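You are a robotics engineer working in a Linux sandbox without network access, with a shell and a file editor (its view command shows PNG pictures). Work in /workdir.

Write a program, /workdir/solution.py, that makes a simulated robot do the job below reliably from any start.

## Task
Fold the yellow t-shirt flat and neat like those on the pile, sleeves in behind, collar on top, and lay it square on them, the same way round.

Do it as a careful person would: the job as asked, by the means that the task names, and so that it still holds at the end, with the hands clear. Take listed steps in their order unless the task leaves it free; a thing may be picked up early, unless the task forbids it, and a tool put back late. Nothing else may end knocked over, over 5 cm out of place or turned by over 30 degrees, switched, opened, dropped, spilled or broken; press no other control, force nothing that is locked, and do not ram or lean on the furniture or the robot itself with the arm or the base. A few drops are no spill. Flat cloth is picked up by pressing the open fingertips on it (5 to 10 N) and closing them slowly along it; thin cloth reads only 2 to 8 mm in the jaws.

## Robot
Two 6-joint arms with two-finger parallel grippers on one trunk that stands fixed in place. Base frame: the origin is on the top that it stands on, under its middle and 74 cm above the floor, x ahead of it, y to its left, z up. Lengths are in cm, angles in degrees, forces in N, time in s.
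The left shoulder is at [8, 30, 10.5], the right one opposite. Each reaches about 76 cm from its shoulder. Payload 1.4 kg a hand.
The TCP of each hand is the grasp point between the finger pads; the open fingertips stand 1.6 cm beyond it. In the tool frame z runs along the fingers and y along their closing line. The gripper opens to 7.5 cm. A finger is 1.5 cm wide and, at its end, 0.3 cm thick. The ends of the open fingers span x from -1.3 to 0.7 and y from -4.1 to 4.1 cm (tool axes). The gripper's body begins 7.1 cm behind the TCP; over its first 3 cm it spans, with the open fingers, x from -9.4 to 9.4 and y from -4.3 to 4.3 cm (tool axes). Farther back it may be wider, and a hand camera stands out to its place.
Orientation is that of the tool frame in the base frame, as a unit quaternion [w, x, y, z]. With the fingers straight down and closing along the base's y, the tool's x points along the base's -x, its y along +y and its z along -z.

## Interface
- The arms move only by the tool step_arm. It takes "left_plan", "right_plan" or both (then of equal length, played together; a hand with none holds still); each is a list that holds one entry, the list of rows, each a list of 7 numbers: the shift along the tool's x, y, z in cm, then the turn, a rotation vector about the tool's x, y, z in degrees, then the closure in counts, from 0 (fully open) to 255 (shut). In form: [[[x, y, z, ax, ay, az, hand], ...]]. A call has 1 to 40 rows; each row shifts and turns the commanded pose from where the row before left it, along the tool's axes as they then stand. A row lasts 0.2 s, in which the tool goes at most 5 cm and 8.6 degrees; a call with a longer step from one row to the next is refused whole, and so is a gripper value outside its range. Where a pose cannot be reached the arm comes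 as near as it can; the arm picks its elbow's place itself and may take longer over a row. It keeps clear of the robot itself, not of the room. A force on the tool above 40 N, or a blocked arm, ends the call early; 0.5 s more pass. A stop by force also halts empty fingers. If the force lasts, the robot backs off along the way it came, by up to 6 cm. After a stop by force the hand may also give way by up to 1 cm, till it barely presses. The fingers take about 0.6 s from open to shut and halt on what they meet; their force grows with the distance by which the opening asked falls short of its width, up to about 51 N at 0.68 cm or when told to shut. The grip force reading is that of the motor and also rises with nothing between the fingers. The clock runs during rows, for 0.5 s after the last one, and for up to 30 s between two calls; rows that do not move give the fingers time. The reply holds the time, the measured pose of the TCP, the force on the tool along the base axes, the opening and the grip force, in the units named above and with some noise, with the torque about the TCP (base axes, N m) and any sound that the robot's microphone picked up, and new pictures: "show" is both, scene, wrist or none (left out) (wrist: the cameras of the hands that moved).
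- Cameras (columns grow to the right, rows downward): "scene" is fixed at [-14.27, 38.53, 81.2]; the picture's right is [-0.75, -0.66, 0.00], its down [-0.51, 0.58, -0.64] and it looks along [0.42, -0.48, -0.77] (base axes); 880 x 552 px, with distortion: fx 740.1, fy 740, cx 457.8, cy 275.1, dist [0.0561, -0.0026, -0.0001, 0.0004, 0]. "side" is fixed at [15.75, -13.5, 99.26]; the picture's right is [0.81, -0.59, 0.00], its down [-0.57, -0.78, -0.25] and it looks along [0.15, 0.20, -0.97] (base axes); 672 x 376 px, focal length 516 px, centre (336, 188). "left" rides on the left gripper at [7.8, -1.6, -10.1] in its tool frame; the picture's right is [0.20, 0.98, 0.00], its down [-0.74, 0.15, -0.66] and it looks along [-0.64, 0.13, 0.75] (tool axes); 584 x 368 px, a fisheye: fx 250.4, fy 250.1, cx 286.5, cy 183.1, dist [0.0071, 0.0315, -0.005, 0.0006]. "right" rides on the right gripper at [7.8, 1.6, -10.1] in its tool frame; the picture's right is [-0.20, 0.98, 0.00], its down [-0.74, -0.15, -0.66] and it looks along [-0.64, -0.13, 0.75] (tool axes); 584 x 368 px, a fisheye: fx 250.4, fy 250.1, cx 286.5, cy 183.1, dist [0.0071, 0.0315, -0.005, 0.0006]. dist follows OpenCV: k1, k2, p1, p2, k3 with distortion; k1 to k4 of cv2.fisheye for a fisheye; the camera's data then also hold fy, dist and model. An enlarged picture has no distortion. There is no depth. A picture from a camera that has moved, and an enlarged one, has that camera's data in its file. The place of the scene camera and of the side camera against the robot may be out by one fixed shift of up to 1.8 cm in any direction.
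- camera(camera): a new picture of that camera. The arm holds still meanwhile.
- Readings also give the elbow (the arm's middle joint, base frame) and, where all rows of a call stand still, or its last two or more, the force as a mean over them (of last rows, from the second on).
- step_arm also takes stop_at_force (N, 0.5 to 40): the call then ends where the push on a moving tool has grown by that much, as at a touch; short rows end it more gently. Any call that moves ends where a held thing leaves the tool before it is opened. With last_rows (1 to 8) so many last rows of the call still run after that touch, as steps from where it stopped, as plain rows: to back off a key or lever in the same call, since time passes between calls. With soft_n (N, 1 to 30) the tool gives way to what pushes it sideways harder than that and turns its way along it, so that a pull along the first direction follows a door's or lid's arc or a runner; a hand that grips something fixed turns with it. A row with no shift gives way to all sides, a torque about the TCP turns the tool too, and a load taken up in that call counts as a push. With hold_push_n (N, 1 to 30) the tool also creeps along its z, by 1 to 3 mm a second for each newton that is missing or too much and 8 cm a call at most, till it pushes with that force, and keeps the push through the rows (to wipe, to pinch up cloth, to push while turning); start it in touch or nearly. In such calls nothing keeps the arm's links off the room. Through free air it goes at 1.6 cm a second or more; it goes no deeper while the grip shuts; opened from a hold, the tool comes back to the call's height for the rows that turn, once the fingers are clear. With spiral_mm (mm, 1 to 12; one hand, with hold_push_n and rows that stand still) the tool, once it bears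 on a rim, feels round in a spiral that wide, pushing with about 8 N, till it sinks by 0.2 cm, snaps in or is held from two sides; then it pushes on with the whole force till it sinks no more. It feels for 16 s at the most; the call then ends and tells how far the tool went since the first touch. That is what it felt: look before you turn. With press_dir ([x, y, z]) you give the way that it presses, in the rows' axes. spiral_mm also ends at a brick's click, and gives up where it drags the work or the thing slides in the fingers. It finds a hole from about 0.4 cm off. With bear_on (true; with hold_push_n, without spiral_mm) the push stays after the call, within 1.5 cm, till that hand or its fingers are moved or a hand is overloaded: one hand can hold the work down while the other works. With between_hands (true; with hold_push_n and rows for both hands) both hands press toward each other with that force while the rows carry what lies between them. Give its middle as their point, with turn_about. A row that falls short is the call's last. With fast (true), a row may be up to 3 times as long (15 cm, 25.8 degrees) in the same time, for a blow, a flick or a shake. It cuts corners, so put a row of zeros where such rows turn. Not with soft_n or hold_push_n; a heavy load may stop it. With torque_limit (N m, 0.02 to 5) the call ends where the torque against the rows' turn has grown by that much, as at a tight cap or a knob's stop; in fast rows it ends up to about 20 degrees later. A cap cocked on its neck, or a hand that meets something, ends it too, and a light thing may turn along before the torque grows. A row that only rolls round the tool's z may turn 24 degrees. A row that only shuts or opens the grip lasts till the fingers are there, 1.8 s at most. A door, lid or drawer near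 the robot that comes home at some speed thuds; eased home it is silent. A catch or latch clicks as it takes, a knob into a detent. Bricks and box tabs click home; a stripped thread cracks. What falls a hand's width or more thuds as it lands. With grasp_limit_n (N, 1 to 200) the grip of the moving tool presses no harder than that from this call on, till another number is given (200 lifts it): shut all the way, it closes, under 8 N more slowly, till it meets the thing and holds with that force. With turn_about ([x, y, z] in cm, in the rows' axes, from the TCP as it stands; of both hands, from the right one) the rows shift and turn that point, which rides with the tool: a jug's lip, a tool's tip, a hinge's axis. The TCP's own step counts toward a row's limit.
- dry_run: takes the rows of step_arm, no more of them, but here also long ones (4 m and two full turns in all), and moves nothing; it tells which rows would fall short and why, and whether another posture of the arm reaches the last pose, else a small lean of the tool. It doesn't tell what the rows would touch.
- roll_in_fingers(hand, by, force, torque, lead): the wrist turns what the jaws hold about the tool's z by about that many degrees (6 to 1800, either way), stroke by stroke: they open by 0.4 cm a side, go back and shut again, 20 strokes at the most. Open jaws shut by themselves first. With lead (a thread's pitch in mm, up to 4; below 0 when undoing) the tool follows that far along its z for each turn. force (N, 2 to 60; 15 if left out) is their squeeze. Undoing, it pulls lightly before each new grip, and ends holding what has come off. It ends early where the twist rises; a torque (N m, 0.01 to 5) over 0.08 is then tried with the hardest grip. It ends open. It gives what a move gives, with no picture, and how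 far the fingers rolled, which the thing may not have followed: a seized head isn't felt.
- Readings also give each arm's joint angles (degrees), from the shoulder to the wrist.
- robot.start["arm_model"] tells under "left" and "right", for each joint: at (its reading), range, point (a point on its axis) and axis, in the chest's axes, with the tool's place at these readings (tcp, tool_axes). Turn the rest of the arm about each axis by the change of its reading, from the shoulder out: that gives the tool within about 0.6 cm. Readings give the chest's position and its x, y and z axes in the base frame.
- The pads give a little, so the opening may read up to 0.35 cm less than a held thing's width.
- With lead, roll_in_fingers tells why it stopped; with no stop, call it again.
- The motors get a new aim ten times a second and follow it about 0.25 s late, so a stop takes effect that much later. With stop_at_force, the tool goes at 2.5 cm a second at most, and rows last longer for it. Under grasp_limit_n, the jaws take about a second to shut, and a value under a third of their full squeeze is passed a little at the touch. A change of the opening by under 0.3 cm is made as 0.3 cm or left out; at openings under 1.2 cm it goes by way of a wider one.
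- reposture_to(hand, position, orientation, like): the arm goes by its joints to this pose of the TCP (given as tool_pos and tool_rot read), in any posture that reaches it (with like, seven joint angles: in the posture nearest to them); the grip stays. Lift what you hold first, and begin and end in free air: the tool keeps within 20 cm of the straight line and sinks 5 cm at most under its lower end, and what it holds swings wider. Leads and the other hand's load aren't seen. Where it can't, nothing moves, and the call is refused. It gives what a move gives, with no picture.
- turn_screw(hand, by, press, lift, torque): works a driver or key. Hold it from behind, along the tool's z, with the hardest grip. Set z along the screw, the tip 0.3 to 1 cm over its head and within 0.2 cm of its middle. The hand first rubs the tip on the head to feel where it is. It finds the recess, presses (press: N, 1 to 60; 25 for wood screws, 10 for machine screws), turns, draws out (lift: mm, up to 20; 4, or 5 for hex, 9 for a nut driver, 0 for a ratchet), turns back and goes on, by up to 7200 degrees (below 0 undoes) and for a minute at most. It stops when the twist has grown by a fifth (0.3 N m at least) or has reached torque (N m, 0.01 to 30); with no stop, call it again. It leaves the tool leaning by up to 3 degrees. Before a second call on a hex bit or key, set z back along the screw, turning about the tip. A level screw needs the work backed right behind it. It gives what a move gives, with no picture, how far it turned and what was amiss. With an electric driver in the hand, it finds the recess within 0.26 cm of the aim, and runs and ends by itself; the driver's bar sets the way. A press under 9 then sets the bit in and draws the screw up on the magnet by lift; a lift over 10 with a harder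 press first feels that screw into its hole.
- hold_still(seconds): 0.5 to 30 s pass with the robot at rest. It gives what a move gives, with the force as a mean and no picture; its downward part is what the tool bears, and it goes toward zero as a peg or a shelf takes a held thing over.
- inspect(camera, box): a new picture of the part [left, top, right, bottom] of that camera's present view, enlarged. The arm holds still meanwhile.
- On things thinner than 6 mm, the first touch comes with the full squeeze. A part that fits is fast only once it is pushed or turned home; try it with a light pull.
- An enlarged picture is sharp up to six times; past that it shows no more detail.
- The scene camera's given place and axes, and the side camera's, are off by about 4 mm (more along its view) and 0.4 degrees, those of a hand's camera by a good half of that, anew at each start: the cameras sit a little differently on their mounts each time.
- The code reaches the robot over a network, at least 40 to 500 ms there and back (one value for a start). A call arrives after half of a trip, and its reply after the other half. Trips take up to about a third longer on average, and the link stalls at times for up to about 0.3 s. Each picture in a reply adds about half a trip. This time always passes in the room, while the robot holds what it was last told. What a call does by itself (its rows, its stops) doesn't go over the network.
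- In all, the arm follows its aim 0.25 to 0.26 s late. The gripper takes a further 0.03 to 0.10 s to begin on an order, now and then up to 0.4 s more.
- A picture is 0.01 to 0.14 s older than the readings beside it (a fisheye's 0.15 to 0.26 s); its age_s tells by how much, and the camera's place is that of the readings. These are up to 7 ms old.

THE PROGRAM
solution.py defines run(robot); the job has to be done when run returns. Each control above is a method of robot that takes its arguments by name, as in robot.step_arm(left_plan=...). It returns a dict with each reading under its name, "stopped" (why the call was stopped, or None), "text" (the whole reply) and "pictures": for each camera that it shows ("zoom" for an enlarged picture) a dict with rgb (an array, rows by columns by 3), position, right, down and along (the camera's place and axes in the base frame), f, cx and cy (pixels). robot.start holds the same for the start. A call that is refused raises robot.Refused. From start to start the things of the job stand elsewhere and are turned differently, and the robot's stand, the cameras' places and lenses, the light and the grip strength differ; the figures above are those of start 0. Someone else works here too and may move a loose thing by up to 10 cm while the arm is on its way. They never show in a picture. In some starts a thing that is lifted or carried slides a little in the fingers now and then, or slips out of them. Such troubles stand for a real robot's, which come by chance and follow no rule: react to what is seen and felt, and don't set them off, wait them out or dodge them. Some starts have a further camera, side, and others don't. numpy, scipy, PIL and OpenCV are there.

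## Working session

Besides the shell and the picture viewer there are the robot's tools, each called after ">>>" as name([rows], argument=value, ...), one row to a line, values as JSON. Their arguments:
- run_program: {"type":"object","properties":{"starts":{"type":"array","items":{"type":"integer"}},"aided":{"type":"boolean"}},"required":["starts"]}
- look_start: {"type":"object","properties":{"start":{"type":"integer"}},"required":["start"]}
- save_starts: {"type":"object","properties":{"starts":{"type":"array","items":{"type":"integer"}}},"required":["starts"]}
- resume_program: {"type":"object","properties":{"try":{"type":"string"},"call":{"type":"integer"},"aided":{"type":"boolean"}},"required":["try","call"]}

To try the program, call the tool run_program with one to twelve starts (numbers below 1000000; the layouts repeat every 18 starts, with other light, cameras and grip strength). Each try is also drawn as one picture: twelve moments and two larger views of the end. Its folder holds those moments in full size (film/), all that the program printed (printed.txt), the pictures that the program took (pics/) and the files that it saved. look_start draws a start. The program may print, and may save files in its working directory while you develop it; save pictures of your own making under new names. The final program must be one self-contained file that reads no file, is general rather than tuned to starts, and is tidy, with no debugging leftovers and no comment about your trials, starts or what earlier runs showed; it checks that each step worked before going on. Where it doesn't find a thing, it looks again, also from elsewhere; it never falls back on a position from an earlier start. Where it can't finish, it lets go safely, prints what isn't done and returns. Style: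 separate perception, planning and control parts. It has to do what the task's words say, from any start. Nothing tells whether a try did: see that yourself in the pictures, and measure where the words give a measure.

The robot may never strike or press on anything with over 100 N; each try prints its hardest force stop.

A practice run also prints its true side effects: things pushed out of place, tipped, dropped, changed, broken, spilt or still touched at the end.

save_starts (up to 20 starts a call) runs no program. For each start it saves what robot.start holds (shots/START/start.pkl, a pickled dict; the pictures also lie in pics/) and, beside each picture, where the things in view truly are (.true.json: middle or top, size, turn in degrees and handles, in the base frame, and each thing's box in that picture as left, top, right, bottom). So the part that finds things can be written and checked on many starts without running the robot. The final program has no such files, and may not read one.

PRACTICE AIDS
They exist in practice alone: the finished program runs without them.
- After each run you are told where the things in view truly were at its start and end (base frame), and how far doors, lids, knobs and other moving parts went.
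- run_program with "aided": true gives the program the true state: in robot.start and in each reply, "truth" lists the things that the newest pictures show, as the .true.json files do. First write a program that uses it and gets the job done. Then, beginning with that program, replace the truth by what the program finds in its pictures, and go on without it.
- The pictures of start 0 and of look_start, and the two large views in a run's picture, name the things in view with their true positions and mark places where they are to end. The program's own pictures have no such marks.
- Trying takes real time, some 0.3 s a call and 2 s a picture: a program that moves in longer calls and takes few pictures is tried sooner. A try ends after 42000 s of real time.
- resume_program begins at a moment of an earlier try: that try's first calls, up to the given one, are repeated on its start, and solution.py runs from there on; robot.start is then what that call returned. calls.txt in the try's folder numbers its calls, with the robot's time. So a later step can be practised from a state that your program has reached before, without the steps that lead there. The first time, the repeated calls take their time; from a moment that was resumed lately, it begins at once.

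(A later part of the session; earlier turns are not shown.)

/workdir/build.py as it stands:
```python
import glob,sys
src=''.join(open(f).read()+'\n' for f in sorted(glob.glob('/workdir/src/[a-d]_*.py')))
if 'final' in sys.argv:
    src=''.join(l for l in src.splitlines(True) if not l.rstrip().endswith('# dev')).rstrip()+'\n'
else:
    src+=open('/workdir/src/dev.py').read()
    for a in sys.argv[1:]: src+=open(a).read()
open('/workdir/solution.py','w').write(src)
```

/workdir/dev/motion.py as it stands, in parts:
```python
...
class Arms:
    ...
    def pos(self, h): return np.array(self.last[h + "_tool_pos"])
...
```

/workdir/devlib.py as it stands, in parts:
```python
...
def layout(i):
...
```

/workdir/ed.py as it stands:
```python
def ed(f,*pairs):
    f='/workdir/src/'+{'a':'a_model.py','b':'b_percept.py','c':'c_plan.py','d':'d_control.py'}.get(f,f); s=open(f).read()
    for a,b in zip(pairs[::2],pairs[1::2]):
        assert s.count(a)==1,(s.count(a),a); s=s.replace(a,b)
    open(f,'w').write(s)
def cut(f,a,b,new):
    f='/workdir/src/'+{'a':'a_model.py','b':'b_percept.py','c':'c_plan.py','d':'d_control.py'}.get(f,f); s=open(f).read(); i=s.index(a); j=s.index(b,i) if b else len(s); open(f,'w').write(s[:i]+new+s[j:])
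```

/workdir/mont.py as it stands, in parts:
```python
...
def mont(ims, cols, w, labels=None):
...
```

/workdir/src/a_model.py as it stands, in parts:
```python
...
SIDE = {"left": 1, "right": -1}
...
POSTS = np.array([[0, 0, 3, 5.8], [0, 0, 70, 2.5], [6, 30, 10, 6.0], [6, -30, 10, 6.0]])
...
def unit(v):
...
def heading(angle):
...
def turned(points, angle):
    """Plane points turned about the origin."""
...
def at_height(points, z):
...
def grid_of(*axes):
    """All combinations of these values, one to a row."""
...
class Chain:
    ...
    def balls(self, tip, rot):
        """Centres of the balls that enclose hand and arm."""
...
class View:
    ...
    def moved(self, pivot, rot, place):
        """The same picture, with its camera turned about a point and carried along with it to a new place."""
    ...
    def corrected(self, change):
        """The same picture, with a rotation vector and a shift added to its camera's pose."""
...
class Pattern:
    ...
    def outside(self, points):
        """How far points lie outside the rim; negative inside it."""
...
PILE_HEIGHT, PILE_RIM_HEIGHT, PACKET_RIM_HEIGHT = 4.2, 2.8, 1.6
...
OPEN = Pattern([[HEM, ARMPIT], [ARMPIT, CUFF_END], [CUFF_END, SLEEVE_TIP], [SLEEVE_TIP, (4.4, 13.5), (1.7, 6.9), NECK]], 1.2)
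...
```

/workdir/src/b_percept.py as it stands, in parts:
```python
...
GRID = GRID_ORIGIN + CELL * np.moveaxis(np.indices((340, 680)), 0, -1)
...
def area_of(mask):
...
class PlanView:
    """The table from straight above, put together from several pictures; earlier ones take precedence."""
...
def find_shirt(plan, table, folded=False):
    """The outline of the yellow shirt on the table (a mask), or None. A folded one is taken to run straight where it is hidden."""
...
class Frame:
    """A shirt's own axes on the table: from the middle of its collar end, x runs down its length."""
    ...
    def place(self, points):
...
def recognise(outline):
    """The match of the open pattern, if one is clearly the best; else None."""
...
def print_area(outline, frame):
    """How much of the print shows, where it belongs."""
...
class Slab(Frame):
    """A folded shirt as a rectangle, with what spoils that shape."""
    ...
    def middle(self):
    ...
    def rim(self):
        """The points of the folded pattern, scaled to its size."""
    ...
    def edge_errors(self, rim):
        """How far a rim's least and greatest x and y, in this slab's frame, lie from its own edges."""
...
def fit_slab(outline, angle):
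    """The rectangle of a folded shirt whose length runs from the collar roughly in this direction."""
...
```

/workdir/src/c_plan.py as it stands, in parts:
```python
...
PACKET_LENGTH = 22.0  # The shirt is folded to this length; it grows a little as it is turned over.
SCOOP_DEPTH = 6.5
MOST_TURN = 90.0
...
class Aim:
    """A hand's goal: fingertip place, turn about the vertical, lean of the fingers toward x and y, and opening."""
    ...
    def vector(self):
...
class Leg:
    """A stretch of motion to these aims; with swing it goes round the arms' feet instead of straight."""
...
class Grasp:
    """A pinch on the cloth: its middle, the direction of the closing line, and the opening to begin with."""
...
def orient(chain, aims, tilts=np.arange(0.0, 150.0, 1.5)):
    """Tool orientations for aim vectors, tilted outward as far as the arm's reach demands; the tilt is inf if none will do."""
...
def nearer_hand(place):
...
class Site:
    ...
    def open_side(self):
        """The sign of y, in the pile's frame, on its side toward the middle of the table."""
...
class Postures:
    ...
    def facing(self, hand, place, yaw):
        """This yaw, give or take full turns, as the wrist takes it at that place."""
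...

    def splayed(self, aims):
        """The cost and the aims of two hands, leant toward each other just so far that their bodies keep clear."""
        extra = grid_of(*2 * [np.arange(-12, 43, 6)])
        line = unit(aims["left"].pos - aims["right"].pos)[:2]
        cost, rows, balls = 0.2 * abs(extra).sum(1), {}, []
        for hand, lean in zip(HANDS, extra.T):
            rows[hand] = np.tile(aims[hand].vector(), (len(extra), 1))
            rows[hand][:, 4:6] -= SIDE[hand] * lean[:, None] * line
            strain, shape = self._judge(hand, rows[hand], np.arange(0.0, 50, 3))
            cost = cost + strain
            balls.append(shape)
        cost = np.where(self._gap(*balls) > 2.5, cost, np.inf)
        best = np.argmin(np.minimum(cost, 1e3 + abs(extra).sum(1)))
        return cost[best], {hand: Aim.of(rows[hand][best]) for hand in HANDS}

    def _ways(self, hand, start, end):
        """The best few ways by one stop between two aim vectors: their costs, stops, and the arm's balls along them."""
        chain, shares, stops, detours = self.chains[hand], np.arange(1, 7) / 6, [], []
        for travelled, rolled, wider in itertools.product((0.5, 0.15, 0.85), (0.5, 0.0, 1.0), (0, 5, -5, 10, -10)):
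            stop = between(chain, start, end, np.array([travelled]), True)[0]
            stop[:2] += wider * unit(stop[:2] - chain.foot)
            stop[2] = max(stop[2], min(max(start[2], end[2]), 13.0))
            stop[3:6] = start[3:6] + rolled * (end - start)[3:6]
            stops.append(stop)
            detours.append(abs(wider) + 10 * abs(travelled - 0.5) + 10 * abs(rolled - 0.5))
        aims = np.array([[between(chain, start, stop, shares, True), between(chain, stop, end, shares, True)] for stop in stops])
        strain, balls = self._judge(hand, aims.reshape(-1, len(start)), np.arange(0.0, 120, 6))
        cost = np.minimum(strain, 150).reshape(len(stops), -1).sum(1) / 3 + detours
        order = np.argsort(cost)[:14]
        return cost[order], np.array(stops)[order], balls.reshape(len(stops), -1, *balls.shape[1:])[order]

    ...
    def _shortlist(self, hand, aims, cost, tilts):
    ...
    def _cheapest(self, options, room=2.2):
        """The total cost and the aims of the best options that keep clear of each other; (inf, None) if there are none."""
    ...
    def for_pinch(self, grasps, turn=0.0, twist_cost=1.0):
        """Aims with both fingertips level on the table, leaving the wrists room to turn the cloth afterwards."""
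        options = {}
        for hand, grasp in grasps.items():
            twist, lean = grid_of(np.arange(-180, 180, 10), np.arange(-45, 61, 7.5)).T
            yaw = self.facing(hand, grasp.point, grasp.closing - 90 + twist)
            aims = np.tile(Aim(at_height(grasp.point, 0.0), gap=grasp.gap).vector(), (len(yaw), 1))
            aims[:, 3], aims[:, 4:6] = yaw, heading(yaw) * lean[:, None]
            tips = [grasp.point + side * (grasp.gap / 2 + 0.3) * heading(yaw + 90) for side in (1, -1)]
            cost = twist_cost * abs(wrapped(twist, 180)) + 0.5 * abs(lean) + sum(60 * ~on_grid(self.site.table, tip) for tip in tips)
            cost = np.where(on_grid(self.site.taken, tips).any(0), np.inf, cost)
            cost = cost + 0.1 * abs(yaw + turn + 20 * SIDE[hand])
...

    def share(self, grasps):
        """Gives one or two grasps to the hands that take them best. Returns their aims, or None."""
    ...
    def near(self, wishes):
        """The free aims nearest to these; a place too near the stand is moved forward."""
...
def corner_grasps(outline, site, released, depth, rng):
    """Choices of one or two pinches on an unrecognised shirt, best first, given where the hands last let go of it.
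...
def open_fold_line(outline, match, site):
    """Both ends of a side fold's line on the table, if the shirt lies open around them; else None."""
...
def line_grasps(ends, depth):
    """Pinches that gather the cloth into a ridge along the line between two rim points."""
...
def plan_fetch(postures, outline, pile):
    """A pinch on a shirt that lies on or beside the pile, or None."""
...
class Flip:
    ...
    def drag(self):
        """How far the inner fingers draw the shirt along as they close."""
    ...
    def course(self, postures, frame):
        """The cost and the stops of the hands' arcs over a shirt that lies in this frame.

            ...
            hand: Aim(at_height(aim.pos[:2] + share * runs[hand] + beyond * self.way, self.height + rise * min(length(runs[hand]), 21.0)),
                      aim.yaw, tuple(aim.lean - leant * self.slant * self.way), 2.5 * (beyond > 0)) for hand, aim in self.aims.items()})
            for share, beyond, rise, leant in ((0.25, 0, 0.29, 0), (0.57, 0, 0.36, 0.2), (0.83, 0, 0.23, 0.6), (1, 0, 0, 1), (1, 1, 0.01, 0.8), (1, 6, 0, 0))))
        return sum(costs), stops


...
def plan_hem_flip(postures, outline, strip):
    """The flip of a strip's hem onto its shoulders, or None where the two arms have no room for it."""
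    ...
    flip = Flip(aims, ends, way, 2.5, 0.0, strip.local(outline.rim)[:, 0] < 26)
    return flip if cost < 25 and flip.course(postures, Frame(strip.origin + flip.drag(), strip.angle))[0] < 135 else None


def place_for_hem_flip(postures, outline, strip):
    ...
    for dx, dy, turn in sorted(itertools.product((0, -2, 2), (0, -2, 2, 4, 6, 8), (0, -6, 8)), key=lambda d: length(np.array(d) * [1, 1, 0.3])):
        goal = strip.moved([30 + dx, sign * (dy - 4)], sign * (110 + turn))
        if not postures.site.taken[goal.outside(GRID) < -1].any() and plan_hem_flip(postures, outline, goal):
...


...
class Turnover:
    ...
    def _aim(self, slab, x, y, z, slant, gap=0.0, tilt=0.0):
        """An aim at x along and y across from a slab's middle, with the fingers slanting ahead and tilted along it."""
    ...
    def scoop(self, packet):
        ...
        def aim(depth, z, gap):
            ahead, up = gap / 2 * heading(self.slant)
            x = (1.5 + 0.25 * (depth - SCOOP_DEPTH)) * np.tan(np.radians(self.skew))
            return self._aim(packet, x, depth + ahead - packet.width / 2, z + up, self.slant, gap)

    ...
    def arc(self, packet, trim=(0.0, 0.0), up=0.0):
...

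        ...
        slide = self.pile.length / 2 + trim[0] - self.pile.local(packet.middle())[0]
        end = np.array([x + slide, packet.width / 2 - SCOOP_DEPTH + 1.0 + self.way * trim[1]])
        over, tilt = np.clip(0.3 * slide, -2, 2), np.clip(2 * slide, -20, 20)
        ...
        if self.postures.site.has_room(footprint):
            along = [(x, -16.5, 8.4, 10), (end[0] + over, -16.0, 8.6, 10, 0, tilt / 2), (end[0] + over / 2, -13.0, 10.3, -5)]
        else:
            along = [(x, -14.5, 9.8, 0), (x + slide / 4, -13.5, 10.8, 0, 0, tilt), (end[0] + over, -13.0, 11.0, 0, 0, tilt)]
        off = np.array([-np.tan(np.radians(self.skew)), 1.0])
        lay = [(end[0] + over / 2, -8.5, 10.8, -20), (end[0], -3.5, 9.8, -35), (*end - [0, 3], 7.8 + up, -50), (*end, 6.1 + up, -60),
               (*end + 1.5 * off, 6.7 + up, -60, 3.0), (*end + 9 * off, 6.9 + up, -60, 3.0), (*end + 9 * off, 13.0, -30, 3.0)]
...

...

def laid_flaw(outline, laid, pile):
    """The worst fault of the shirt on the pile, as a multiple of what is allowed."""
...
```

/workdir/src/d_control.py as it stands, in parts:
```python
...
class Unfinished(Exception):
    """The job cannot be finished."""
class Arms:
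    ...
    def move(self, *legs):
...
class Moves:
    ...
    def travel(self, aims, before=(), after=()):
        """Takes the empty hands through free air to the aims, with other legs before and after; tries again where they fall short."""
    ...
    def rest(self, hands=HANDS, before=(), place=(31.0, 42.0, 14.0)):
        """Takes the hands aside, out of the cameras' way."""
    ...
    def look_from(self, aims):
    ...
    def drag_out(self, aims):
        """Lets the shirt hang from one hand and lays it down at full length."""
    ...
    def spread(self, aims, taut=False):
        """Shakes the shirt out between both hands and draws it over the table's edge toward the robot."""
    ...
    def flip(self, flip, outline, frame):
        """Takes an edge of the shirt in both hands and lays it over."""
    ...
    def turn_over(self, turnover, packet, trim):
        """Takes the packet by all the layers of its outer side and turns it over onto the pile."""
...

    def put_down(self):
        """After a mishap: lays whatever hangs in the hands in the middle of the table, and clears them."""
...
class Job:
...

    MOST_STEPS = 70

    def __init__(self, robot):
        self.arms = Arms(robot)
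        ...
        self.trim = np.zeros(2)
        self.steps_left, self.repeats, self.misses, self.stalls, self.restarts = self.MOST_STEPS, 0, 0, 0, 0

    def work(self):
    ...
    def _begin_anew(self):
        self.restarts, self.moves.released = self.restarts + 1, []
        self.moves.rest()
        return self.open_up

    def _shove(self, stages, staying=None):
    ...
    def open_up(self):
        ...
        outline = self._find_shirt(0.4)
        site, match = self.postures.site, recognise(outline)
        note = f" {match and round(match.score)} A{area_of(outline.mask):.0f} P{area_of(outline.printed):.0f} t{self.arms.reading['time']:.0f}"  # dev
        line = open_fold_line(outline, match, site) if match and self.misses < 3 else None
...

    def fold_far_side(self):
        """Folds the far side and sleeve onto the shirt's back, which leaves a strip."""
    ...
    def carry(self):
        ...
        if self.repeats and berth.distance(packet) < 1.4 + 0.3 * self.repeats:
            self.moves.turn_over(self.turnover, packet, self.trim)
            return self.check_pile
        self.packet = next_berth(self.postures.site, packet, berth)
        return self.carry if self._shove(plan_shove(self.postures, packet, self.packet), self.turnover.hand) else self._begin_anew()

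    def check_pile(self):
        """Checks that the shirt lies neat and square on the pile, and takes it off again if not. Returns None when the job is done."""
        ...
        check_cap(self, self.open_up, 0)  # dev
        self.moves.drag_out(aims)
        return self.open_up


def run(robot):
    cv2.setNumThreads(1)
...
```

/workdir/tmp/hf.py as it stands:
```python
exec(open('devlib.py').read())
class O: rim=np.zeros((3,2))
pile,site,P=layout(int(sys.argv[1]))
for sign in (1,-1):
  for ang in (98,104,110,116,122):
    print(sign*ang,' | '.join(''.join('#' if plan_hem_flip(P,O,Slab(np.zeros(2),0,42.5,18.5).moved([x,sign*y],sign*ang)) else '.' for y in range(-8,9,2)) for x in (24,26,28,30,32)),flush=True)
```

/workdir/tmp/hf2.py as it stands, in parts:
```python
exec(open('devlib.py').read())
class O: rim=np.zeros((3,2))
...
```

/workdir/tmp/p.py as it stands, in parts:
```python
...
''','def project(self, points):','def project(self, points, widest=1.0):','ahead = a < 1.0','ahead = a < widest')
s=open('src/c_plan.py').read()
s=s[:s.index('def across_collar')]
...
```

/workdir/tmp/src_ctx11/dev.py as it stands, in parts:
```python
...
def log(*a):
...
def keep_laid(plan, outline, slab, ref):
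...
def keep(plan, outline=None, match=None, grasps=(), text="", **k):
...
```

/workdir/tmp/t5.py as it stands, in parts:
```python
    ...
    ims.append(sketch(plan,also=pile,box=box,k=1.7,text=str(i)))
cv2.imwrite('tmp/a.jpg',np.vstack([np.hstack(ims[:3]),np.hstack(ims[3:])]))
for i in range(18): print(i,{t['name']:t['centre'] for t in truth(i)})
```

```bash
cd /workdir && cat > tmp/hf3.py <<'E'
exec(open('devlib.py').read())
src=open('src/c_plan.py').read().replace("return flip if cost < 25 and flip.course(postures, Frame(strip.origin + flip.drag(), strip.angle))[0] < 135 else None","return cost,flip").replace("return sum(costs), stops","return costs, stops")
exec(src)
class O: rim=np.zeros((3,2))
pile,site,P=layout(9); site.reach=float(sys.argv[1])
F=lambda c:'--' if c>99 else f'{c:2.0f}'
for ang in (104,110,116,122):
   for x in (24,26,28,30,32):
    row=[]
    for y in range(-8,5,2):
        s=Slab(np.zeros(2),0,42.5,18.5).moved([x,y],ang); c0,f=plan_hem_flip(P,O,s); f.slant=float(sys.argv[2])
        c,stops=f.course(P,Frame(s.origin+f.drag(),s.angle))
        row.append(F(c0)+':'+' '.join(F(v) for v in c) if c0<99 else ' '*20)
    print(ang,x,' | '.join(row),flush=True)
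E
python tmp/hf3.py 51.75 0; echo; python tmp/hf3.py 52.5 0
```

```text
104 24  7:--  9 11 19 20 -- | 12:--  3  6 -- -- -- | 26:-- 18  8 23 28 -- |                      |                      |                      |                     
104 26  7:25 11 12 -- -- -- |  7:31  5  8 -- -- -- | 21:19 10  4 27 -- -- |                      |                      |                      |                     
104 28  7:21 13 15 -- 29 -- |  7:15  7  9 -- -- -- | 20:15  3  5 26 -- -- |                      |                      |                      |                     
104 30  7: 9  9 12 -- -- -- |  7: 6  9 14 -- -- -- | 12: 8  4  6 23 -- -- |                      |                      |                      |                     
104 32  7: 4  9 14 -- -- -- |  7: 4  9 14 -- -- -- |  8: 0  4  9 21 22 -- |                      |                      |                      |                     
110 24 10:30 10 12 -- -- 22 |  7:--  7 10 -- -- -- | 20:--  2  4 -- -- -- |                      |                      |                      |                     
110 26  9:27  9 15 -- -- -- |  7:24  9 11 -- -- -- | 12:--  4  5 -- -- -- | 24:19  7  7 -- -- -- |                      |                      |                     
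110 28  7:19 10 21 -- -- 24 |  7:18 10 -- -- -- -- |  7:18  4  7 -- -- -- | 17:13  8 -- -- -- -- |                      |                      |                     
110 30  7:10 13 -- -- -- -- |  7:11 13 -- -- -- -- |  7:15 -- -- -- -- -- | 11: 6  3  6 19 20 -- |                      |                      |                     
110 32  7: 4 10 27 -- -- 33 |  7: 4 11 16 -- -- -- |  7: 4 11 -- -- -- -- |  7: 0  4  9 14 18 28 | 21: 2  4 -- -- -- -- |                      |                     
116 24                      | 16:37  6 11 -- -- -- |  8:37  6  8 -- -- -- | 19:--  3  5 -- -- -- |                      |                      |                     
116 26                      | 15:25  7 18 -- -- -- |  7:25  7 11 -- -- -- | 12:32  3  6 21 -- -- |                      |                      |                     
116 28 21:14 10 -- -- -- -- | 11:18 10 -- -- -- -- |  7:21  8 -- -- -- -- |  7:21  5  7 20 -- -- | 17:14  2  3 10 17 -- |                      |                     
116 30 13: 9 -- -- -- -- -- |  8:10 -- -- -- -- -- |  7:10  8 -- -- -- -- |  7: 8  6 -- -- -- -- |  9: 8  3  6 11 14 24 | 24: 8 -- -- -- -- -- |                     
116 32  8: 9 -- -- -- -- -- |  7: 5 -- -- -- -- -- |  7: 6 -- -- -- -- -- |  7: 5 -- -- -- -- -- |  7: 1  3 10 -- 14 16 | 16: 2  1  5  9 10 -- | 29: 4 -- -- -- -- --
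122 24                      |                      | 19:--  4  8 -- -- -- | 19:--  2  4 -- -- -- |                      |                      |                     
122 26                      |                      | 21:27  6 -- -- -- -- |  9:25  6 -- -- -- -- | 17:29  2  5 -- -- -- |                      |                     
122 28                      |                      | 18:16  7 -- -- -- -- |  8:18  7 -- -- -- -- | 11:19  3  8 -- -- -- | 22:14  5 -- -- -- -- |                     
122 30                      | 21: 4 -- -- -- -- -- | 12: 7 -- -- -- -- -- |  7:12  8 -- -- -- -- |  7: 8  5 -- -- -- -- | 15: 8  2  5 -- -- -- | 25: 4  3 -- -- -- --
122 32 17: 5 -- -- -- -- -- | 11: 6 -- -- -- -- -- |  8: 6 -- -- -- -- -- |  8: 6 -- -- -- -- -- |  7: 4  8 -- -- -- -- |  7: 0  4 -- -- -- -- | 17: 1  2 -- -- -- --

104 24  7:--  9 11 19 20 -- | 12:--  3  6 35 -- -- | 26:-- 18  8 23 28 -- |                      |                      |                      |                     
104 26  7:25 11 12 15 16 -- |  7:31  5  8 27 31 -- | 21:19 10  4 27 -- -- |                      |                      |                      |                     
104 28  7:19 12 15 -- 29 -- |  7:15  7  9 26 29 -- | 20:15  3  5 26 -- -- |                      |                      |                      |                     
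104 30  7:11 11 15 -- -- -- |  7: 6  9 11 -- -- -- | 12: 8  4  6 23 -- -- |                      |                      |                      |                     
104 32  7: 4  9 14 -- -- -- |  7: 4  8 13 29 -- -- |  8: 0  4  9 21 22 -- |                      |                      |                      |                     
110 24 10:30 10 11 -- -- 18 |  7:--  7 10 -- -- 18 | 20:--  2  4 -- -- -- |                      |                      |                      |                     
110 26  9:27  9 11 -- 21 17 |  7:24  9 11 -- -- 16 | 12:--  4  5 -- -- -- | 24:19  7  7 19 23 -- |                      |                      |                     
110 28  7:19 10 14 -- -- 24 |  7:18 10 14 -- -- 31 |  7:18  4  7 -- -- -- | 17:13  8 -- -- -- -- |                      |                      |                     
110 30  7:10 13 17 -- -- -- |  7:11 13 -- -- -- -- |  7:11 12 -- -- -- -- | 11: 6  3  6 13 20 -- | 26: 8 -- -- -- -- -- |                      |                     
110 32  7: 6 13 18 -- -- -- |  7: 6 12 -- -- -- -- |  7: 6 12 -- -- -- -- |  7: 0  4  8 14 18 28 | 21: 2  4  6  9 10 19 |                      |                     
116 24                      | 16:37  6 11 -- -- -- |  8:37  6  8 -- -- -- | 19:--  3  5 -- -- -- |                      |                      |                     
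116 26                      | 15:25  7 10 -- -- -- |  7:25  7 11 -- -- -- | 12:32  3  6 21 -- -- |                      |                      |                     
116 28 21:14 10 -- -- -- -- | 11:18 10 -- -- -- -- |  7:21  8 -- -- -- -- |  7:21  5  7 20 -- -- | 17:14  2  3  5  9 24 |                      |                     
116 30 13: 9 11 -- -- -- -- |  8:10 -- -- -- -- -- |  7:10  8 11 -- -- -- |  7: 8  6 10 -- -- -- |  9: 8  3  6  8 10 22 | 24: 8 -- -- -- -- -- |                     
116 32  8: 7 -- -- -- -- -- |  7: 5 10 -- -- -- -- |  7: 6 10 -- -- -- -- |  7: 5 10 -- -- -- -- |  7: 1  3 10 12 14 16 | 16: 2  1  5  9  9 12 | 29: 4 -- -- -- -- --
122 24                      |                      | 19:--  4  5 -- -- -- | 19:--  2  4 -- -- 25 |                      |                      |                     
122 26                      |                      | 21:27  6 -- -- -- -- |  9:25  6 -- -- -- -- | 17:29  2  4 15 17 -- |                      |                     
122 28                      |                      | 18:16  7 -- -- -- -- |  8:18  7 -- -- -- -- | 11:19  3  8 -- -- -- | 22:14  5 -- -- -- -- |                     
122 30                      | 21: 4 10 -- -- -- -- | 12: 7 10 -- -- -- -- |  7:12  6 -- -- -- -- |  7: 8  5  9 -- -- -- | 15: 8  2  5 -- 10 -- | 25: 4  3 -- -- -- --
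122 32 17: 5 -- -- -- -- -- | 11: 6 -- -- -- -- -- |  8: 6 -- -- -- -- -- |  8: 6 -- -- -- -- -- |  7: 4  5 -- -- -- -- |  7: 0  3 -- -- -- -- | 17: 1  2 -- -- -- --
```

```bash
cd /workdir && sed -i 's/^exec(src)/src=src.replace("leant * self.slant * self.way","leant * (self.slant if hand==\\"right\\" else float(sys.argv[3])) * self.way"); exec(src)/; s/for ang in (104,110,116,122)/for ang in (110,116,122)/; s/for x in (24,26,28,30,32)/for x in (28,30,32)/; s/range(-8,5,2)/range(-6,5,2)/' tmp/hf3.py; python tmp/hf3.py 51.75 20 0; echo; python tmp/hf3.py 51.75 20 20; echo; python tmp/hf3.py 51.75 0 -15;
```

```text
110 28  7:18 10 -- -- -- -- |  7:18  4  6 -- -- -- | 17:13  8 -- -- -- -- |                      |                      |                     
110 30  7:11 13 -- -- -- -- |  7:15 -- -- -- -- -- | 11: 6  3  6 -- -- -- |                      |                      |                     
110 32  7: 4 11 18 -- -- -- |  7: 4 11 -- -- -- -- |  7: 0  4  9 19 20 28 | 21: 2  4 -- -- -- -- |                      |                     
116 28 11:18 10 -- -- -- -- |  7:21  8 -- -- -- -- |  7:21  5  7 -- -- -- | 17:14  1  3 18 23 -- |                      |                     
116 30  8:10 -- -- -- -- -- |  7:10  8 -- -- -- -- |  7: 8  6 -- -- -- -- |  9: 8  3  8 17 18 24 | 24: 8 -- -- -- -- -- |                     
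116 32  7: 5 -- -- -- -- -- |  7: 6 -- -- -- -- -- |  7: 5 -- -- -- -- -- |  7: 1  3 10 -- 13 16 | 16: 2  1  5  9 -- -- | 29: 4 -- -- -- -- --
122 28                      | 18:16  7 -- -- -- -- |  8:18  7 -- -- -- -- | 11:19  4  8 -- -- -- | 22:14  5 -- -- -- -- |                     
122 30 21: 4 -- -- -- -- -- | 12: 7 -- -- -- -- -- |  7:12  8 -- -- -- -- |  7: 8  5 -- -- -- -- | 15: 8  1  5 -- -- -- | 25: 4  3 -- -- -- --
122 32 11: 6 -- -- -- -- -- |  8: 6 -- -- -- -- -- |  8: 6 -- -- -- -- -- |  7: 4  8 -- -- -- -- |  7: 0  4 -- -- -- -- | 17: 1  2 -- -- -- --

110 28  7:18 11 22 -- 34 -- |  7:18  6 11 -- -- -- | 17:13  9 -- -- -- -- |                      |                      |                     
110 30  7:11 14 -- -- -- -- |  7:15 13 -- -- -- -- | 11: 6  5 10 30 -- -- |                      |                      |                     
110 32  7: 4 12 25 -- -- -- |  7: 4 12 17 36 36 -- |  7: 0  7 13 24 24 28 | 21: 2  5  9 15 16 -- |                      |                     
116 28 11:18 11 -- -- -- -- |  7:21 10 -- -- -- -- |  7:21  6 12 -- -- -- | 17:14  3  8 23 24 -- |                      |                     
116 30  8:10 -- -- -- -- -- |  7:10  9 -- -- -- -- |  7: 8  7 14 28 -- -- |  9: 8  4  9 19 22 24 | 24: 8 -- -- -- -- -- |                     
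116 32  7: 5 -- -- -- -- -- |  7: 6 -- -- -- -- -- |  7: 5 -- -- -- -- -- |  7: 1  6 12 17 -- 16 | 16: 2  2 10 -- -- -- | 29: 4 -- -- -- -- --
122 28                      | 18:16  9 -- -- -- -- |  8:18  9 -- -- -- -- | 11:19  5 11 -- -- -- | 22:14  6 -- -- -- -- |                     
122 30 21: 4 -- -- -- -- -- | 12: 7 -- -- -- -- -- |  7:12  8 -- -- -- -- |  7: 8  6 -- -- -- -- | 15: 8  3  9 16 16 -- | 25: 4  4 -- -- -- --
122 32 11: 6 -- -- -- -- -- |  8: 6 -- -- -- -- -- |  8: 6 -- -- -- -- -- |  7: 4  7 -- -- -- -- |  7: 0  5 -- -- -- -- | 17: 1  3 -- -- -- --

110 28  7:18  9 -- -- -- -- |  7:18  3  4 -- -- -- | 17:13  7 -- -- -- -- |                      |                      |                     
110 30  7:11 12 -- -- -- -- |  7:15 -- -- -- -- -- | 11: 6  2  3 16 17 -- |                      |                      |                     
110 32  7: 4  9 -- -- -- -- |  7: 4  9 -- -- -- -- |  7: 0  4  8 11 14 28 | 21: 2  3 -- -- -- -- |                      |                     
116 28 11:18  9 -- -- -- -- |  7:21  8 -- -- -- -- |  7:21  3  6 -- -- -- | 17:14  0  1  7 10 -- |                      |                     
116 30  8:10 -- -- -- -- -- |  7:10  8 -- -- -- -- |  7: 8  5 -- -- -- -- |  9: 8  1  4  6 11 24 | 24: 8 -- -- -- -- -- |                     
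116 32  7: 5 -- -- -- -- -- |  7: 6 -- -- -- -- -- |  7: 5 -- -- -- -- -- |  7: 1  4  6 -- -- 16 | 16: 2  0  5  6 -- -- | 29: 4 -- -- -- -- --
122 28                      | 18:16  6 -- -- -- -- |  8:18  6 -- -- -- -- | 11:19  2  6 -- -- -- | 22:14  4 -- -- -- -- |                     
122 30 21: 4 -- -- -- -- -- | 12: 7 -- -- -- -- -- |  7:12  7 -- -- -- -- |  7: 8  4 -- -- -- -- | 15: 8  0  4  6 -- -- | 25: 4  2 -- -- -- --
122 32 11: 6 -- -- -- -- -- |  8: 6 -- -- -- -- -- |  8: 6 -- -- -- -- -- |  7: 4  7 -- -- -- -- |  7: 0  3 -- -- -- -- | 17: 1  4 -- -- -- --
```

```bash
cd /workdir && cat > tmp/hf4.py <<'E'
exec(open('devlib.py').read())
class O: rim=np.zeros((3,2))
pile,site,P=layout(9); site.reach=70
ims=[]
for x,y in ((28,-4),(32,-2)):
    s=Slab(np.zeros(2),0,42.5,18.5).moved([x,y],110); f=plan_hem_flip(P,O,s)
    c,stops=f.course(P,Frame(s.origin+f.drag(),s.angle))
    for st in (f.aims,stops[0],stops[3]):
        im=np.full((560,640,3),255,np.uint8); px=lambda p:(int(320-p[1]*8),int(520-p[0]*8))
        cv2.polylines(im,[np.array([px(p) for p in s.place(s.rim())])],True,(0,180,180)); cv2.line(im,px((54.7,40)),px((54.7,-40)),0)
        for p in POSTS: cv2.circle(im,px(p),int(p[3]*8),(99,99,99))
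        for h,a in st.items():
            ch=P.chains[h]; v=a.vector()[None]; R,t=orient(ch,v); print(h,v,t)
            for b,r in zip(ch.balls(v[:,:3],R)[0],ch.radii): cv2.circle(im,px(b),int(r*8),(255,0,0) if h=='left' else (0,0,255)); cv2.putText(im,f'{b[2]:.0f}',px(b),0,.35,0)
        ims.append(im)
cv2.imwrite('tmp/a.jpg',mont(ims,3,560,['']*6))
E
python tmp/hf4.py
```

```text
left [[ 27.2  17.7   0.   20.  -16.9  -6.2   5.2]] [0.]
right [[14.7 13.1  0.  20.  16.9  6.2  5.2]] [0.]
left [[ 30.    9.9   8.6  20.  -28.2 -10.3   0. ]] [9.]
right [[17.5  5.3  8.6 20.  11.3  4.1  0. ]] [0.]
left [[ 38.5 -13.5   2.5  20.  -33.8 -12.3   0. ]] [34.5]
right [[ 26.  -18.1   2.5  20.    5.6   2.1   0. ]] [0.]
left [[ 31.2  19.7   0.   20.  -11.3  -4.1   5.2]] [0.]
right [[18.7 15.1  0.  20.  22.6  8.2  5.2]] [0.]
left [[ 34.   11.9   8.6  20.  -11.3  -4.1   0. ]] [0.]
right [[21.5  7.3  8.6 20.  22.6  8.2  0. ]] [0.]
left [[ 42.5 -11.5   2.5  20.  -16.9  -6.2   0. ]] [27.]
right [[ 30.  -16.1   2.5  20.   28.2  10.3   0. ]] [0.]
```

View /workdir/tmp/a.jpg

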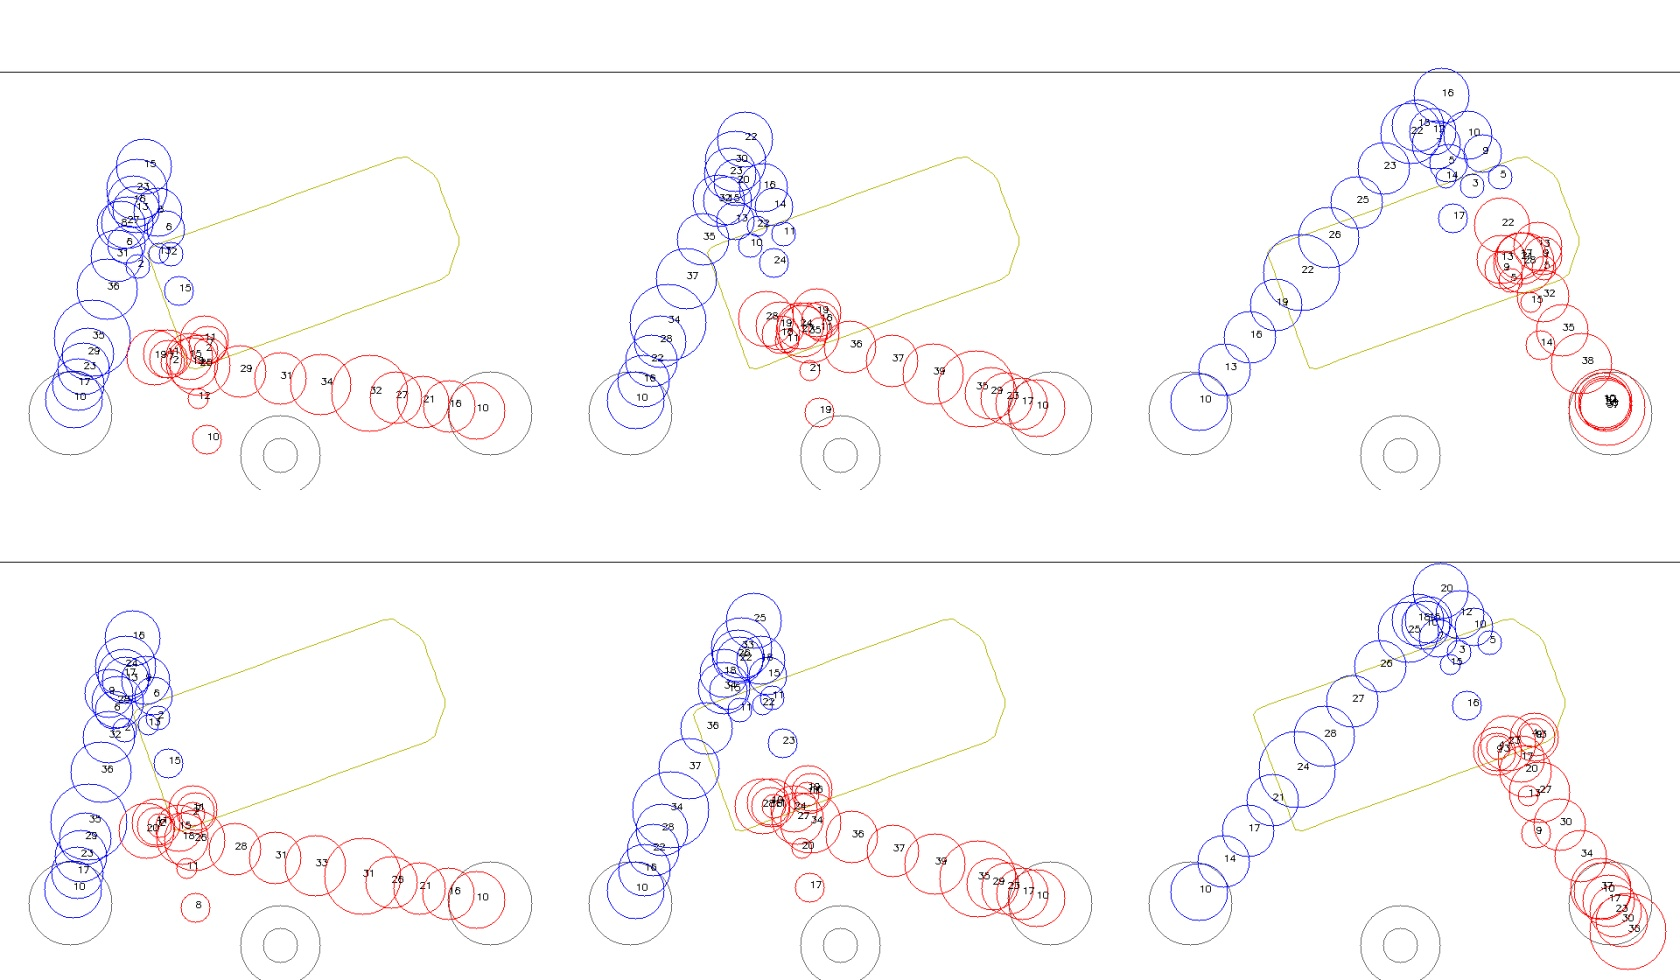

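```bash
cd /workdir && cat > tmp/e2.py <<'E'
from ed import *
cut('c','    def splayed(','    def _ways(','''    def splayed(self, aims, twists=(0,)):
        """The cost and the aims of two hands, leant toward each other and twisted just so far that their bodies keep clear."""
        line, options = unit(aims["left"].pos - aims["right"].pos)[:2], {}
        lean, twist = grid_of(np.arange(-12, 43, 3), twists).T
        for hand, aim in aims.items():
            rows = np.tile(aim.vector(), (len(lean), 1))
            rows[:, 3:6] += np.c_[twist, -SIDE[hand] * lean[:, None] * line]
            options[hand] = self._shortlist(hand, rows, 0.15 * abs(lean) + 0.003 * lean ** 2 + 0.5 * abs(twist), np.arange(0.0, 50, 3))
        cost, best = self._cheapest(options, 2.5)
        return cost, best or aims

''')
ed('c','''2.5 * (beyond > 0)) for hand, aim in self.aims.items()})
''','''2.5 * (beyond > 0))
            for hand, aim in self.aims.items()}, range(-24, 25, 12))
''',
'''+ 0.5 * abs(lean) + sum(''','''+ 0.3 * abs(lean) + 0.015 * lean ** 2 + sum(''')
E
PYTHONPATH=. python tmp/e2.py; sed -i 's/for sign in (1,-1)/for sign in (1,)/' tmp/hf.py; time python tmp/hf.py 9; python tmp/hf.py 2; python tmp/hf2.py | sed -n '6,20p'
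```

```text
98 ......... | ......... | #........ | #........ | ##.......
104 .#....... | ##....... | ###...... | ###...... | ###......
110 ###...... | ###...... | ####..... | ####..... | ###......
116 .###..... | ..##..... | ..###.... | ...##.... | .....#...
122 ......... | ....#.... | ......... | ......... | .........
98 ......... | ......... | #........ | #........ | ##.......
104 .#....... | ##....... | ###...... | ###...... | ###......
110 ###...... | ###...... | ####..... | ####..... | #####....
116 .###..... | .###..... | #####.... | #####.... | ######...
122 ..##..... | ..###.... | ..####... | ...###... | ...####..
104 24      .     119 49 49       .          .          .          .          .          .          .     
104 26 127 51 51  107 52 52       .          .          .          .          .          .          .     
104 28 116 53 53   93 54 54   99 51 51       .          .          .          .          .          .     
104 30  95 54 54   82 54 54   88 52 52       .          .          .          .          .          .     
104 32  89 54 54   83 55 55   75 55 55       .          .          .          .          .          .     
110 24  94 53 53  103 54 54   94 54 54       .          .          .          .          .          .     
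110 26  82 53 53   88 54 54   81 55 55       .          .          .          .          .          .     
110 28  76 54 54   78 54 54   71 55 55   69 54 54       .          .          .          .          .     
110 30  72 54 54   69 55 55   58 55 55   53 54 55       .          .          .          .          .     
110 32  70 55 55   63 55 55   59 55 55   65 56 57   50 56 56       .          .          .          .     
116 24      .      74 55 55   79 56 56   73 54 55       .          .          .          .          .     
116 26      .      71 56 56   68 56 56   62 55 56       .          .          .          .          .     
116 28  72 55 55   74 56 56   57 55 55   51 55 55   40 53 55       .          .          .          .     
116 30  69 56 56   64 56 56   54 55 55   45 54 55   33 54 55       .          .          .          .     
116 32  77 57 58   57 56 57   54 57 57   47 56 56   38 56 56   25 55 55       .          .          .     
real	0m5.643s
user	0m5.757s
sys	0m0.079s
```

```bash
cd /workdir && cat > tmp/e3.py <<'E'
from ed import *
ed('c','SCOOP_DEPTH = 6.5','SCOOP_DEPTH = 5.6',
'''goal = strip.moved([30 + dx, sign * (dy - 4)], sign * (110 + turn))''','''goal = strip.moved([29 + dx, sign * (dy - 4)], sign * (112 + turn))''',
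'''* np.tan(np.radians(self.skew))
            return self._aim(packet''','''* np.tan(np.radians(self.skew)) - 1.0
            return self._aim(packet''',
'''SCOOP_DEPTH + 1.0 + self.way''','''SCOOP_DEPTH + 0.2 + self.way''',
'''[(x, -16.5, 8.4, 10), (end[0] + over, -16.0, 8.6, 10, 0, tilt / 2), (end[0] + over / 2, -13.0, 10.3, -5)]''',
'''[(x, -17.0, 9.2, 10), (end[0] + over, -16.5, 9.4, 10, 0, tilt / 2), (end[0] + over / 2, -13.0, 11.2, -5)]''',
'''[(x, -14.5, 9.8, 0), (x + slide / 4, -13.5, 10.8, 0, 0, tilt), (end[0] + over, -13.0, 11.0, 0, 0, tilt)]''',
'''[(x, -14.5, 11.0, 0), (x + slide / 4, -13.5, 13.4, 0, 0, tilt), (end[0] + over, -13.0, 13.4, 0, 0, tilt)]''',
'''-8.5, 10.8, -20), (end[0], -3.5, 9.8, -35)''','''-8.5, 11.6, -20), (end[0], -3.5, 10.4, -35)''',
'''def laid_flaw(''','''def plan_strokes(postures, pile, z):
    """Aims with which the fingertips brush twice across the shirt on the pile, toward the side by which it was held."""
    hand, way = nearer_hand(pile.middle()), -postures.site.open_side()
    yaw = postures.facing(hand, pile.middle(), pile.angle + 90 * way)
    return [postures.near({hand: Aim(at_height(pile.place([x, way * y]), height), yaw, gap=4.5)})
            for x in (6.0, 15.5) for y, height in ((-1, 12.5), (-1, z + 0.3), (12, z), (12, 12.5))]


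def laid_flaw(''')
cut('d','''        site, match = self.postures.site, recognise(outline)
        note''','    def fold_far_side','''        site, match, depth = self.postures.site, recognise(outline), min(3.0 + self.misses, 5.0)
        note = f" {match and round(match.score)} A{area_of(outline.mask):.0f} P{area_of(outline.printed):.0f} w{self.wear} t{self.arms.reading['time']:.0f}"  # dev
        line = open_fold_line(outline, match, site) if match and self.misses < 3 and self.wear < self.MOST_WEAR + 4 else None
        aims = line is not None and self.postures.share(line_grasps(line, depth))
        if aims:
            keep(self.plan, outline, match, line_grasps(line, depth), "fold" + note)  # dev
            across = (aims["left"].pos - aims["right"].pos)[:2]
            flap_ahead = (line[0] - match.place(OPEN.middle)) @ turned(across, -90) > 0
            self.moves.spread(aims, taut=True)
            self.direction, self.stalls, self.wear = 90.0 * np.sign(across @ heading(match.angle)), 0, self.wear + 2
            return self.fold_far_side if flap_ahead and print_area(outline, match) > 2.5 else self.open_up
        self.stalls, choices = self.stalls + 1 if match else 0, []
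        if self.wear >= self.MOST_WEAR:
            self.moves.released = []
        if match:
            pick = sleeve_grasps if self.wear >= self.MOST_WEAR else side_grasps if self.stalls % 3 else shoulder_grasps
            choices = pick(outline, match, site, depth)
        tag = pick.__name__[:-7] if choices else "corner"  # dev
        choices += corner_grasps(outline, site, self.moves.released, depth, self.rng)
        possible = list(itertools.islice(filter(None, map(self.postures.share, choices)), max(self.misses, 1)))
        aims = possible[-1] if possible else plan_fetch(self.postures, outline, self.pile)
        if not aims:
            raise Unfinished("the yellow shirt lies out of reach")
        keep(self.plan, outline, match, [Grasp(a.pos[:2], a.yaw + 90, a.gap) for a in aims.values()], tag + note)  # dev
        if len(aims) == 2:
            self.moves.spread(aims)
            self.wear += 3 if match else 1
        else:
            self._drag_out(aims)
        return self.open_up

''')
ed('d','''    MOST_STEPS = 70
''','''    MOST_STEPS = 70
    MOST_WEAR = 15  # Spreading shifts the shirt's front and back against each other, until it hangs from one hand again.
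''',
'''        self.steps_left, self.repeats, self.misses, self.stalls, self.restarts = self.MOST_STEPS, 0, 0, 0, 0
''','''        self.steps_left = self.MOST_STEPS
        self.repeats = self.misses = self.stalls = self.wear = self.restarts = 0
''',
'''        self.restarts, self.moves.released = self.restarts + 1, []
        self.moves.rest()
        return self.open_up
''','''        self.restarts, self.wear = self.restarts + 1, np.inf
        self.moves.rest()
        return self.open_up

    def _drag_out(self, aims):
        self.moves.drag_out(aims)
        self.stalls = self.wear = 0
''',
'''        self.moves.drag_out(aims)
        return self.open_up


def run''','''        self._drag_out(aims)
        return self.open_up


def run''',
'''            self.moves.turn_over(self.turnover, packet, self.trim)
            return self.check_pile
''','''            self.moves.turn_over(self.turnover, packet, self.trim)
            return self.smooth
''',
'''    def check_pile(self):''','''    def smooth(self):
        """Strokes the side of the shirt flat by which it was held."""
        stroke_test(self)  # dev
        if self.misses < 2:
            self.moves.stroke(plan_strokes(self.postures, self.pile, 5.4))
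        return self.check_pile

    def check_pile(self):''',
'''    def put_down(self):''','''    def stroke(self, stops):
        self.travel(stops[0], after=[Leg(stop, 14) for stop in stops[1:]])

    def put_down(self):''')
open('/workdir/src/dev.py','a').write('''def laid_look(job):
    view = job.moves.look_from(job.lookout).corrected(job.correction)
    plan = PlanView([view], [], PILE_HEIGHT + PACKET_RIM_HEIGHT)
    outline = find_shirt(plan, job.pile.outside(GRID) < 16, folded=True)
    if outline: keep_laid(plan, outline, fit_slab(outline, job.pile.angle), job.pile); log("NOTE edges", job.pile.edge_errors(outline.rim), "pile", [*job.pile.origin, job.pile.angle])
def stroke_test(job):
    if job.misses: return
    for z in (7.0, 6.2):
        laid_look(job); log("NOTE stroke", z); stops = plan_strokes(job.postures, job.pile, z)
        job.moves.stroke(stops[:3]); job.arms.move(*(Leg(s, 14) for s in stops[3:7])); job.arms.move(Leg(stops[7], 14))
    laid_look(job)
''')
E
PYTHONPATH=. python tmp/e3.py; python build.py && (time python fake.py 7 heap,up,first,strip,pack,piled 2>&1 | tail -5); sed -n 1,60p fake.py | cut -c1-200
```

```text
Not done: cap.
"""Kinematic stand-in: fake.py START scenario,scenario,...  (one scenario per release)"""
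import pickle,sys,os,numpy as np, importlib.util, cv2
from scipy.spatial.transform import Rotation as Rot
import glob,json
def truth(i):
    T=[json.load(open(f)) for f in glob.glob(f'/workdir/shots/{i}/pics/*.true.json')]
    return [t for j in T for t in (j if isinstance(j,list) else j.get('things',j))]
class Done(BaseException): pass
class Fake:
    class Refused(Exception): pass
    def __init__(s,i,m,scen):
        s.start=pickle.load(open(f'/workdir/shots/{i}/start.pkl','rb')); s.s=dict(s.start); s.start['truth']=truth(i); s.m=m; s.scen=scen; s.k=0; s.shut=False; s.i=i
        s.ch={h:m.Chain(h,s.start['arm_model'][h],np.array(s.start['chest position'])) for h in m.HANDS}
    def low(s,h,P,rows):
        s.held=getattr(s,'held',{})
        for p,r in zip(P,rows):
            if r[6]==255 and p[2]<4: s.held[h]=True
            elif r[6]<200 and s.held.get(h): s.held[h]=False; s.rel=True
        if P[:,2].max()<1 and all(r[6]==0 for r in rows) and len(rows)>2:
            turn=-sum(r[5] for r in rows); print('shove',h,s.p0.round(),P[-1].round(),round(turn))
            if hasattr(s,'pose') and (h=='left' or not s.both): c,a=s.pose; s.pose=P[-1,:2]+s.m.turned(c-s.p0[:2],turn/1.08),a+turn/1.08
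        return bool(s.held.get(h))
    def step_arm(s,**k):
        m=s.m; B={}; s.both='left_plan' in k and 'right_plan' in k
        n=max(len(k[h+'_plan'][0]) for h in m.HANDS if h+'_plan' in k)
        for h in m.HANDS:
            rows=k[h+'_plan'][0] if h+'_plan' in k else [[0]*7]*n; assert len(rows)==n<=40
            q=s.s[h+'_tool_rot'];R=Rot.from_quat(list(q[1:])+[q[0]]);p=np.array(s.s[h+'_tool_pos']); P=[];Rs=[]
            f=3 if k.get('fast') else 1; s.p0=p+R.apply(m.TIP_IN_TOOL)
            for r in rows:
                assert np.linalg.norm(r[:3])<=5*f and np.linalg.norm(r[3:6])<=8.6*f,r
                p=p+R.apply(r[:3]);R=R*Rot.from_rotvec(r[3:6],degrees=True); P.append(p+R.apply(m.TIP_IN_TOOL)); Rs.append(R.as_matrix())
            P,Rs=np.array(P),np.array(Rs); c=s.ch[h]; B[h]=c.balls(P,Rs); sl=c.slack(P,Rs); cl=c.clearance(B[h])
            if sl.min()<0: print('t',s.s['time'],h,'REACH',P[sl.argmin()].round(),sl.min().round())
            if np.nanmin(cl)<1: print('t',s.s['time'],h,'STAND',P[np.nanargmin(cl)].round(),np.nanmin(cl).round(1))
            if np.nanmax(B[h][...,0]+c.radii)>56: print('t',s.s['time'],h,'WALL',np.nanmax(B[h][...,0]+c.radii).round(1))
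            if h+'_plan' in k:
                q=R.as_quat(); s.s[h+'_tool_rot']=[q[3],*q[:3]]; s.s[h+'_tool_pos']=list(p); s.s[h+'_width']=max(.4*s.low(h,P,rows),7.5*(1-r[6]/255))
        d=(np.linalg.norm(B['left'][:,:,None]-B['right'][:,None],axis=-1)-c.radii-c.radii[:,None]).min((1,2))
        if np.nanmin(d)<1: print('t',s.s['time'],'ARMS row',np.nanargmin(d),np.nanmin(d).round(1))
        if getattr(s,'rel',0): s.k+=1; s.rel=False
        s.s['time']=round(s.s['time']+.2*n+.6,1)
        return dict(s.s)
    def hold_still(s,seconds): return dict(s.s)
    def camera(s,camera):
        m=s.m
        if s.k>=len(s.scen): raise Done
        sc=s.scen[s.k]; pic=dict(s.s['pictures'][camera])
        if camera in m.HANDS:
            g=m.SIDE[camera]; R=m.matrix_of(s.s[camera+'_tool_rot']); A=np.array([[.2*g,.98,0],[-.74,.15*g,-.66],[-.64,.13*g,.75]])@R.T
            pic.update(position=s.s[camera+'_tool_pos']+R@[7.8,-1.6*g,-10.1],right=A[0],down=A[1],along=A[2]); v=m.View(pic)
            px=np.moveaxis(np.indices(pic['rgb'].shape[:2])[::-1],0,-1).astype(float)
            side=s.camera('side')['pictures']['side']; im=m.sampled(side['rgb'],m.View(side).project(m.at_height(v.on_plane(px,0),0))); im[im.max(-1)==0]=(80,120,170)
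            t=[t for t in s.start['truth'] if 'teal' in t['name']][0]; a=t['yaw']-90; pile=m.Slab(np.array(t['centre'][:2])-11.45*m.heading(a),a)
            P=pile.local(v.on_plane(px,2.5)); o=m.FOLDED.outside(P); im[o<6]=(80,120,170); im[o<0]=(40,130,125); im[m.length(P-m.PRINT)<3.5]=(220,220,220)
            if sc=='pack':
                c,a=s.pose; Q=m.turned(v.on_plane(px,1.6)-c,-a)+m.OPEN.middle; y=m.Colours(im).warm; im[y]=(80,120,170); im[(m.FOLDED.outside(Q)<0)&(Q[...,0]<22.3)]=(210,170,40)
            if sc=='piled': P=pile.local(v.on_plane(px,5.5)); im[m.FOLDED.outside(P)<0]=(210,170,40); im[m.length(P-m.PRINT)<3.5]=(220,220,220)
            pic['rgb']=im
        elif sc!='heap':
real	0m22.647s
user	0m21.549s
sys	0m1.125s
```

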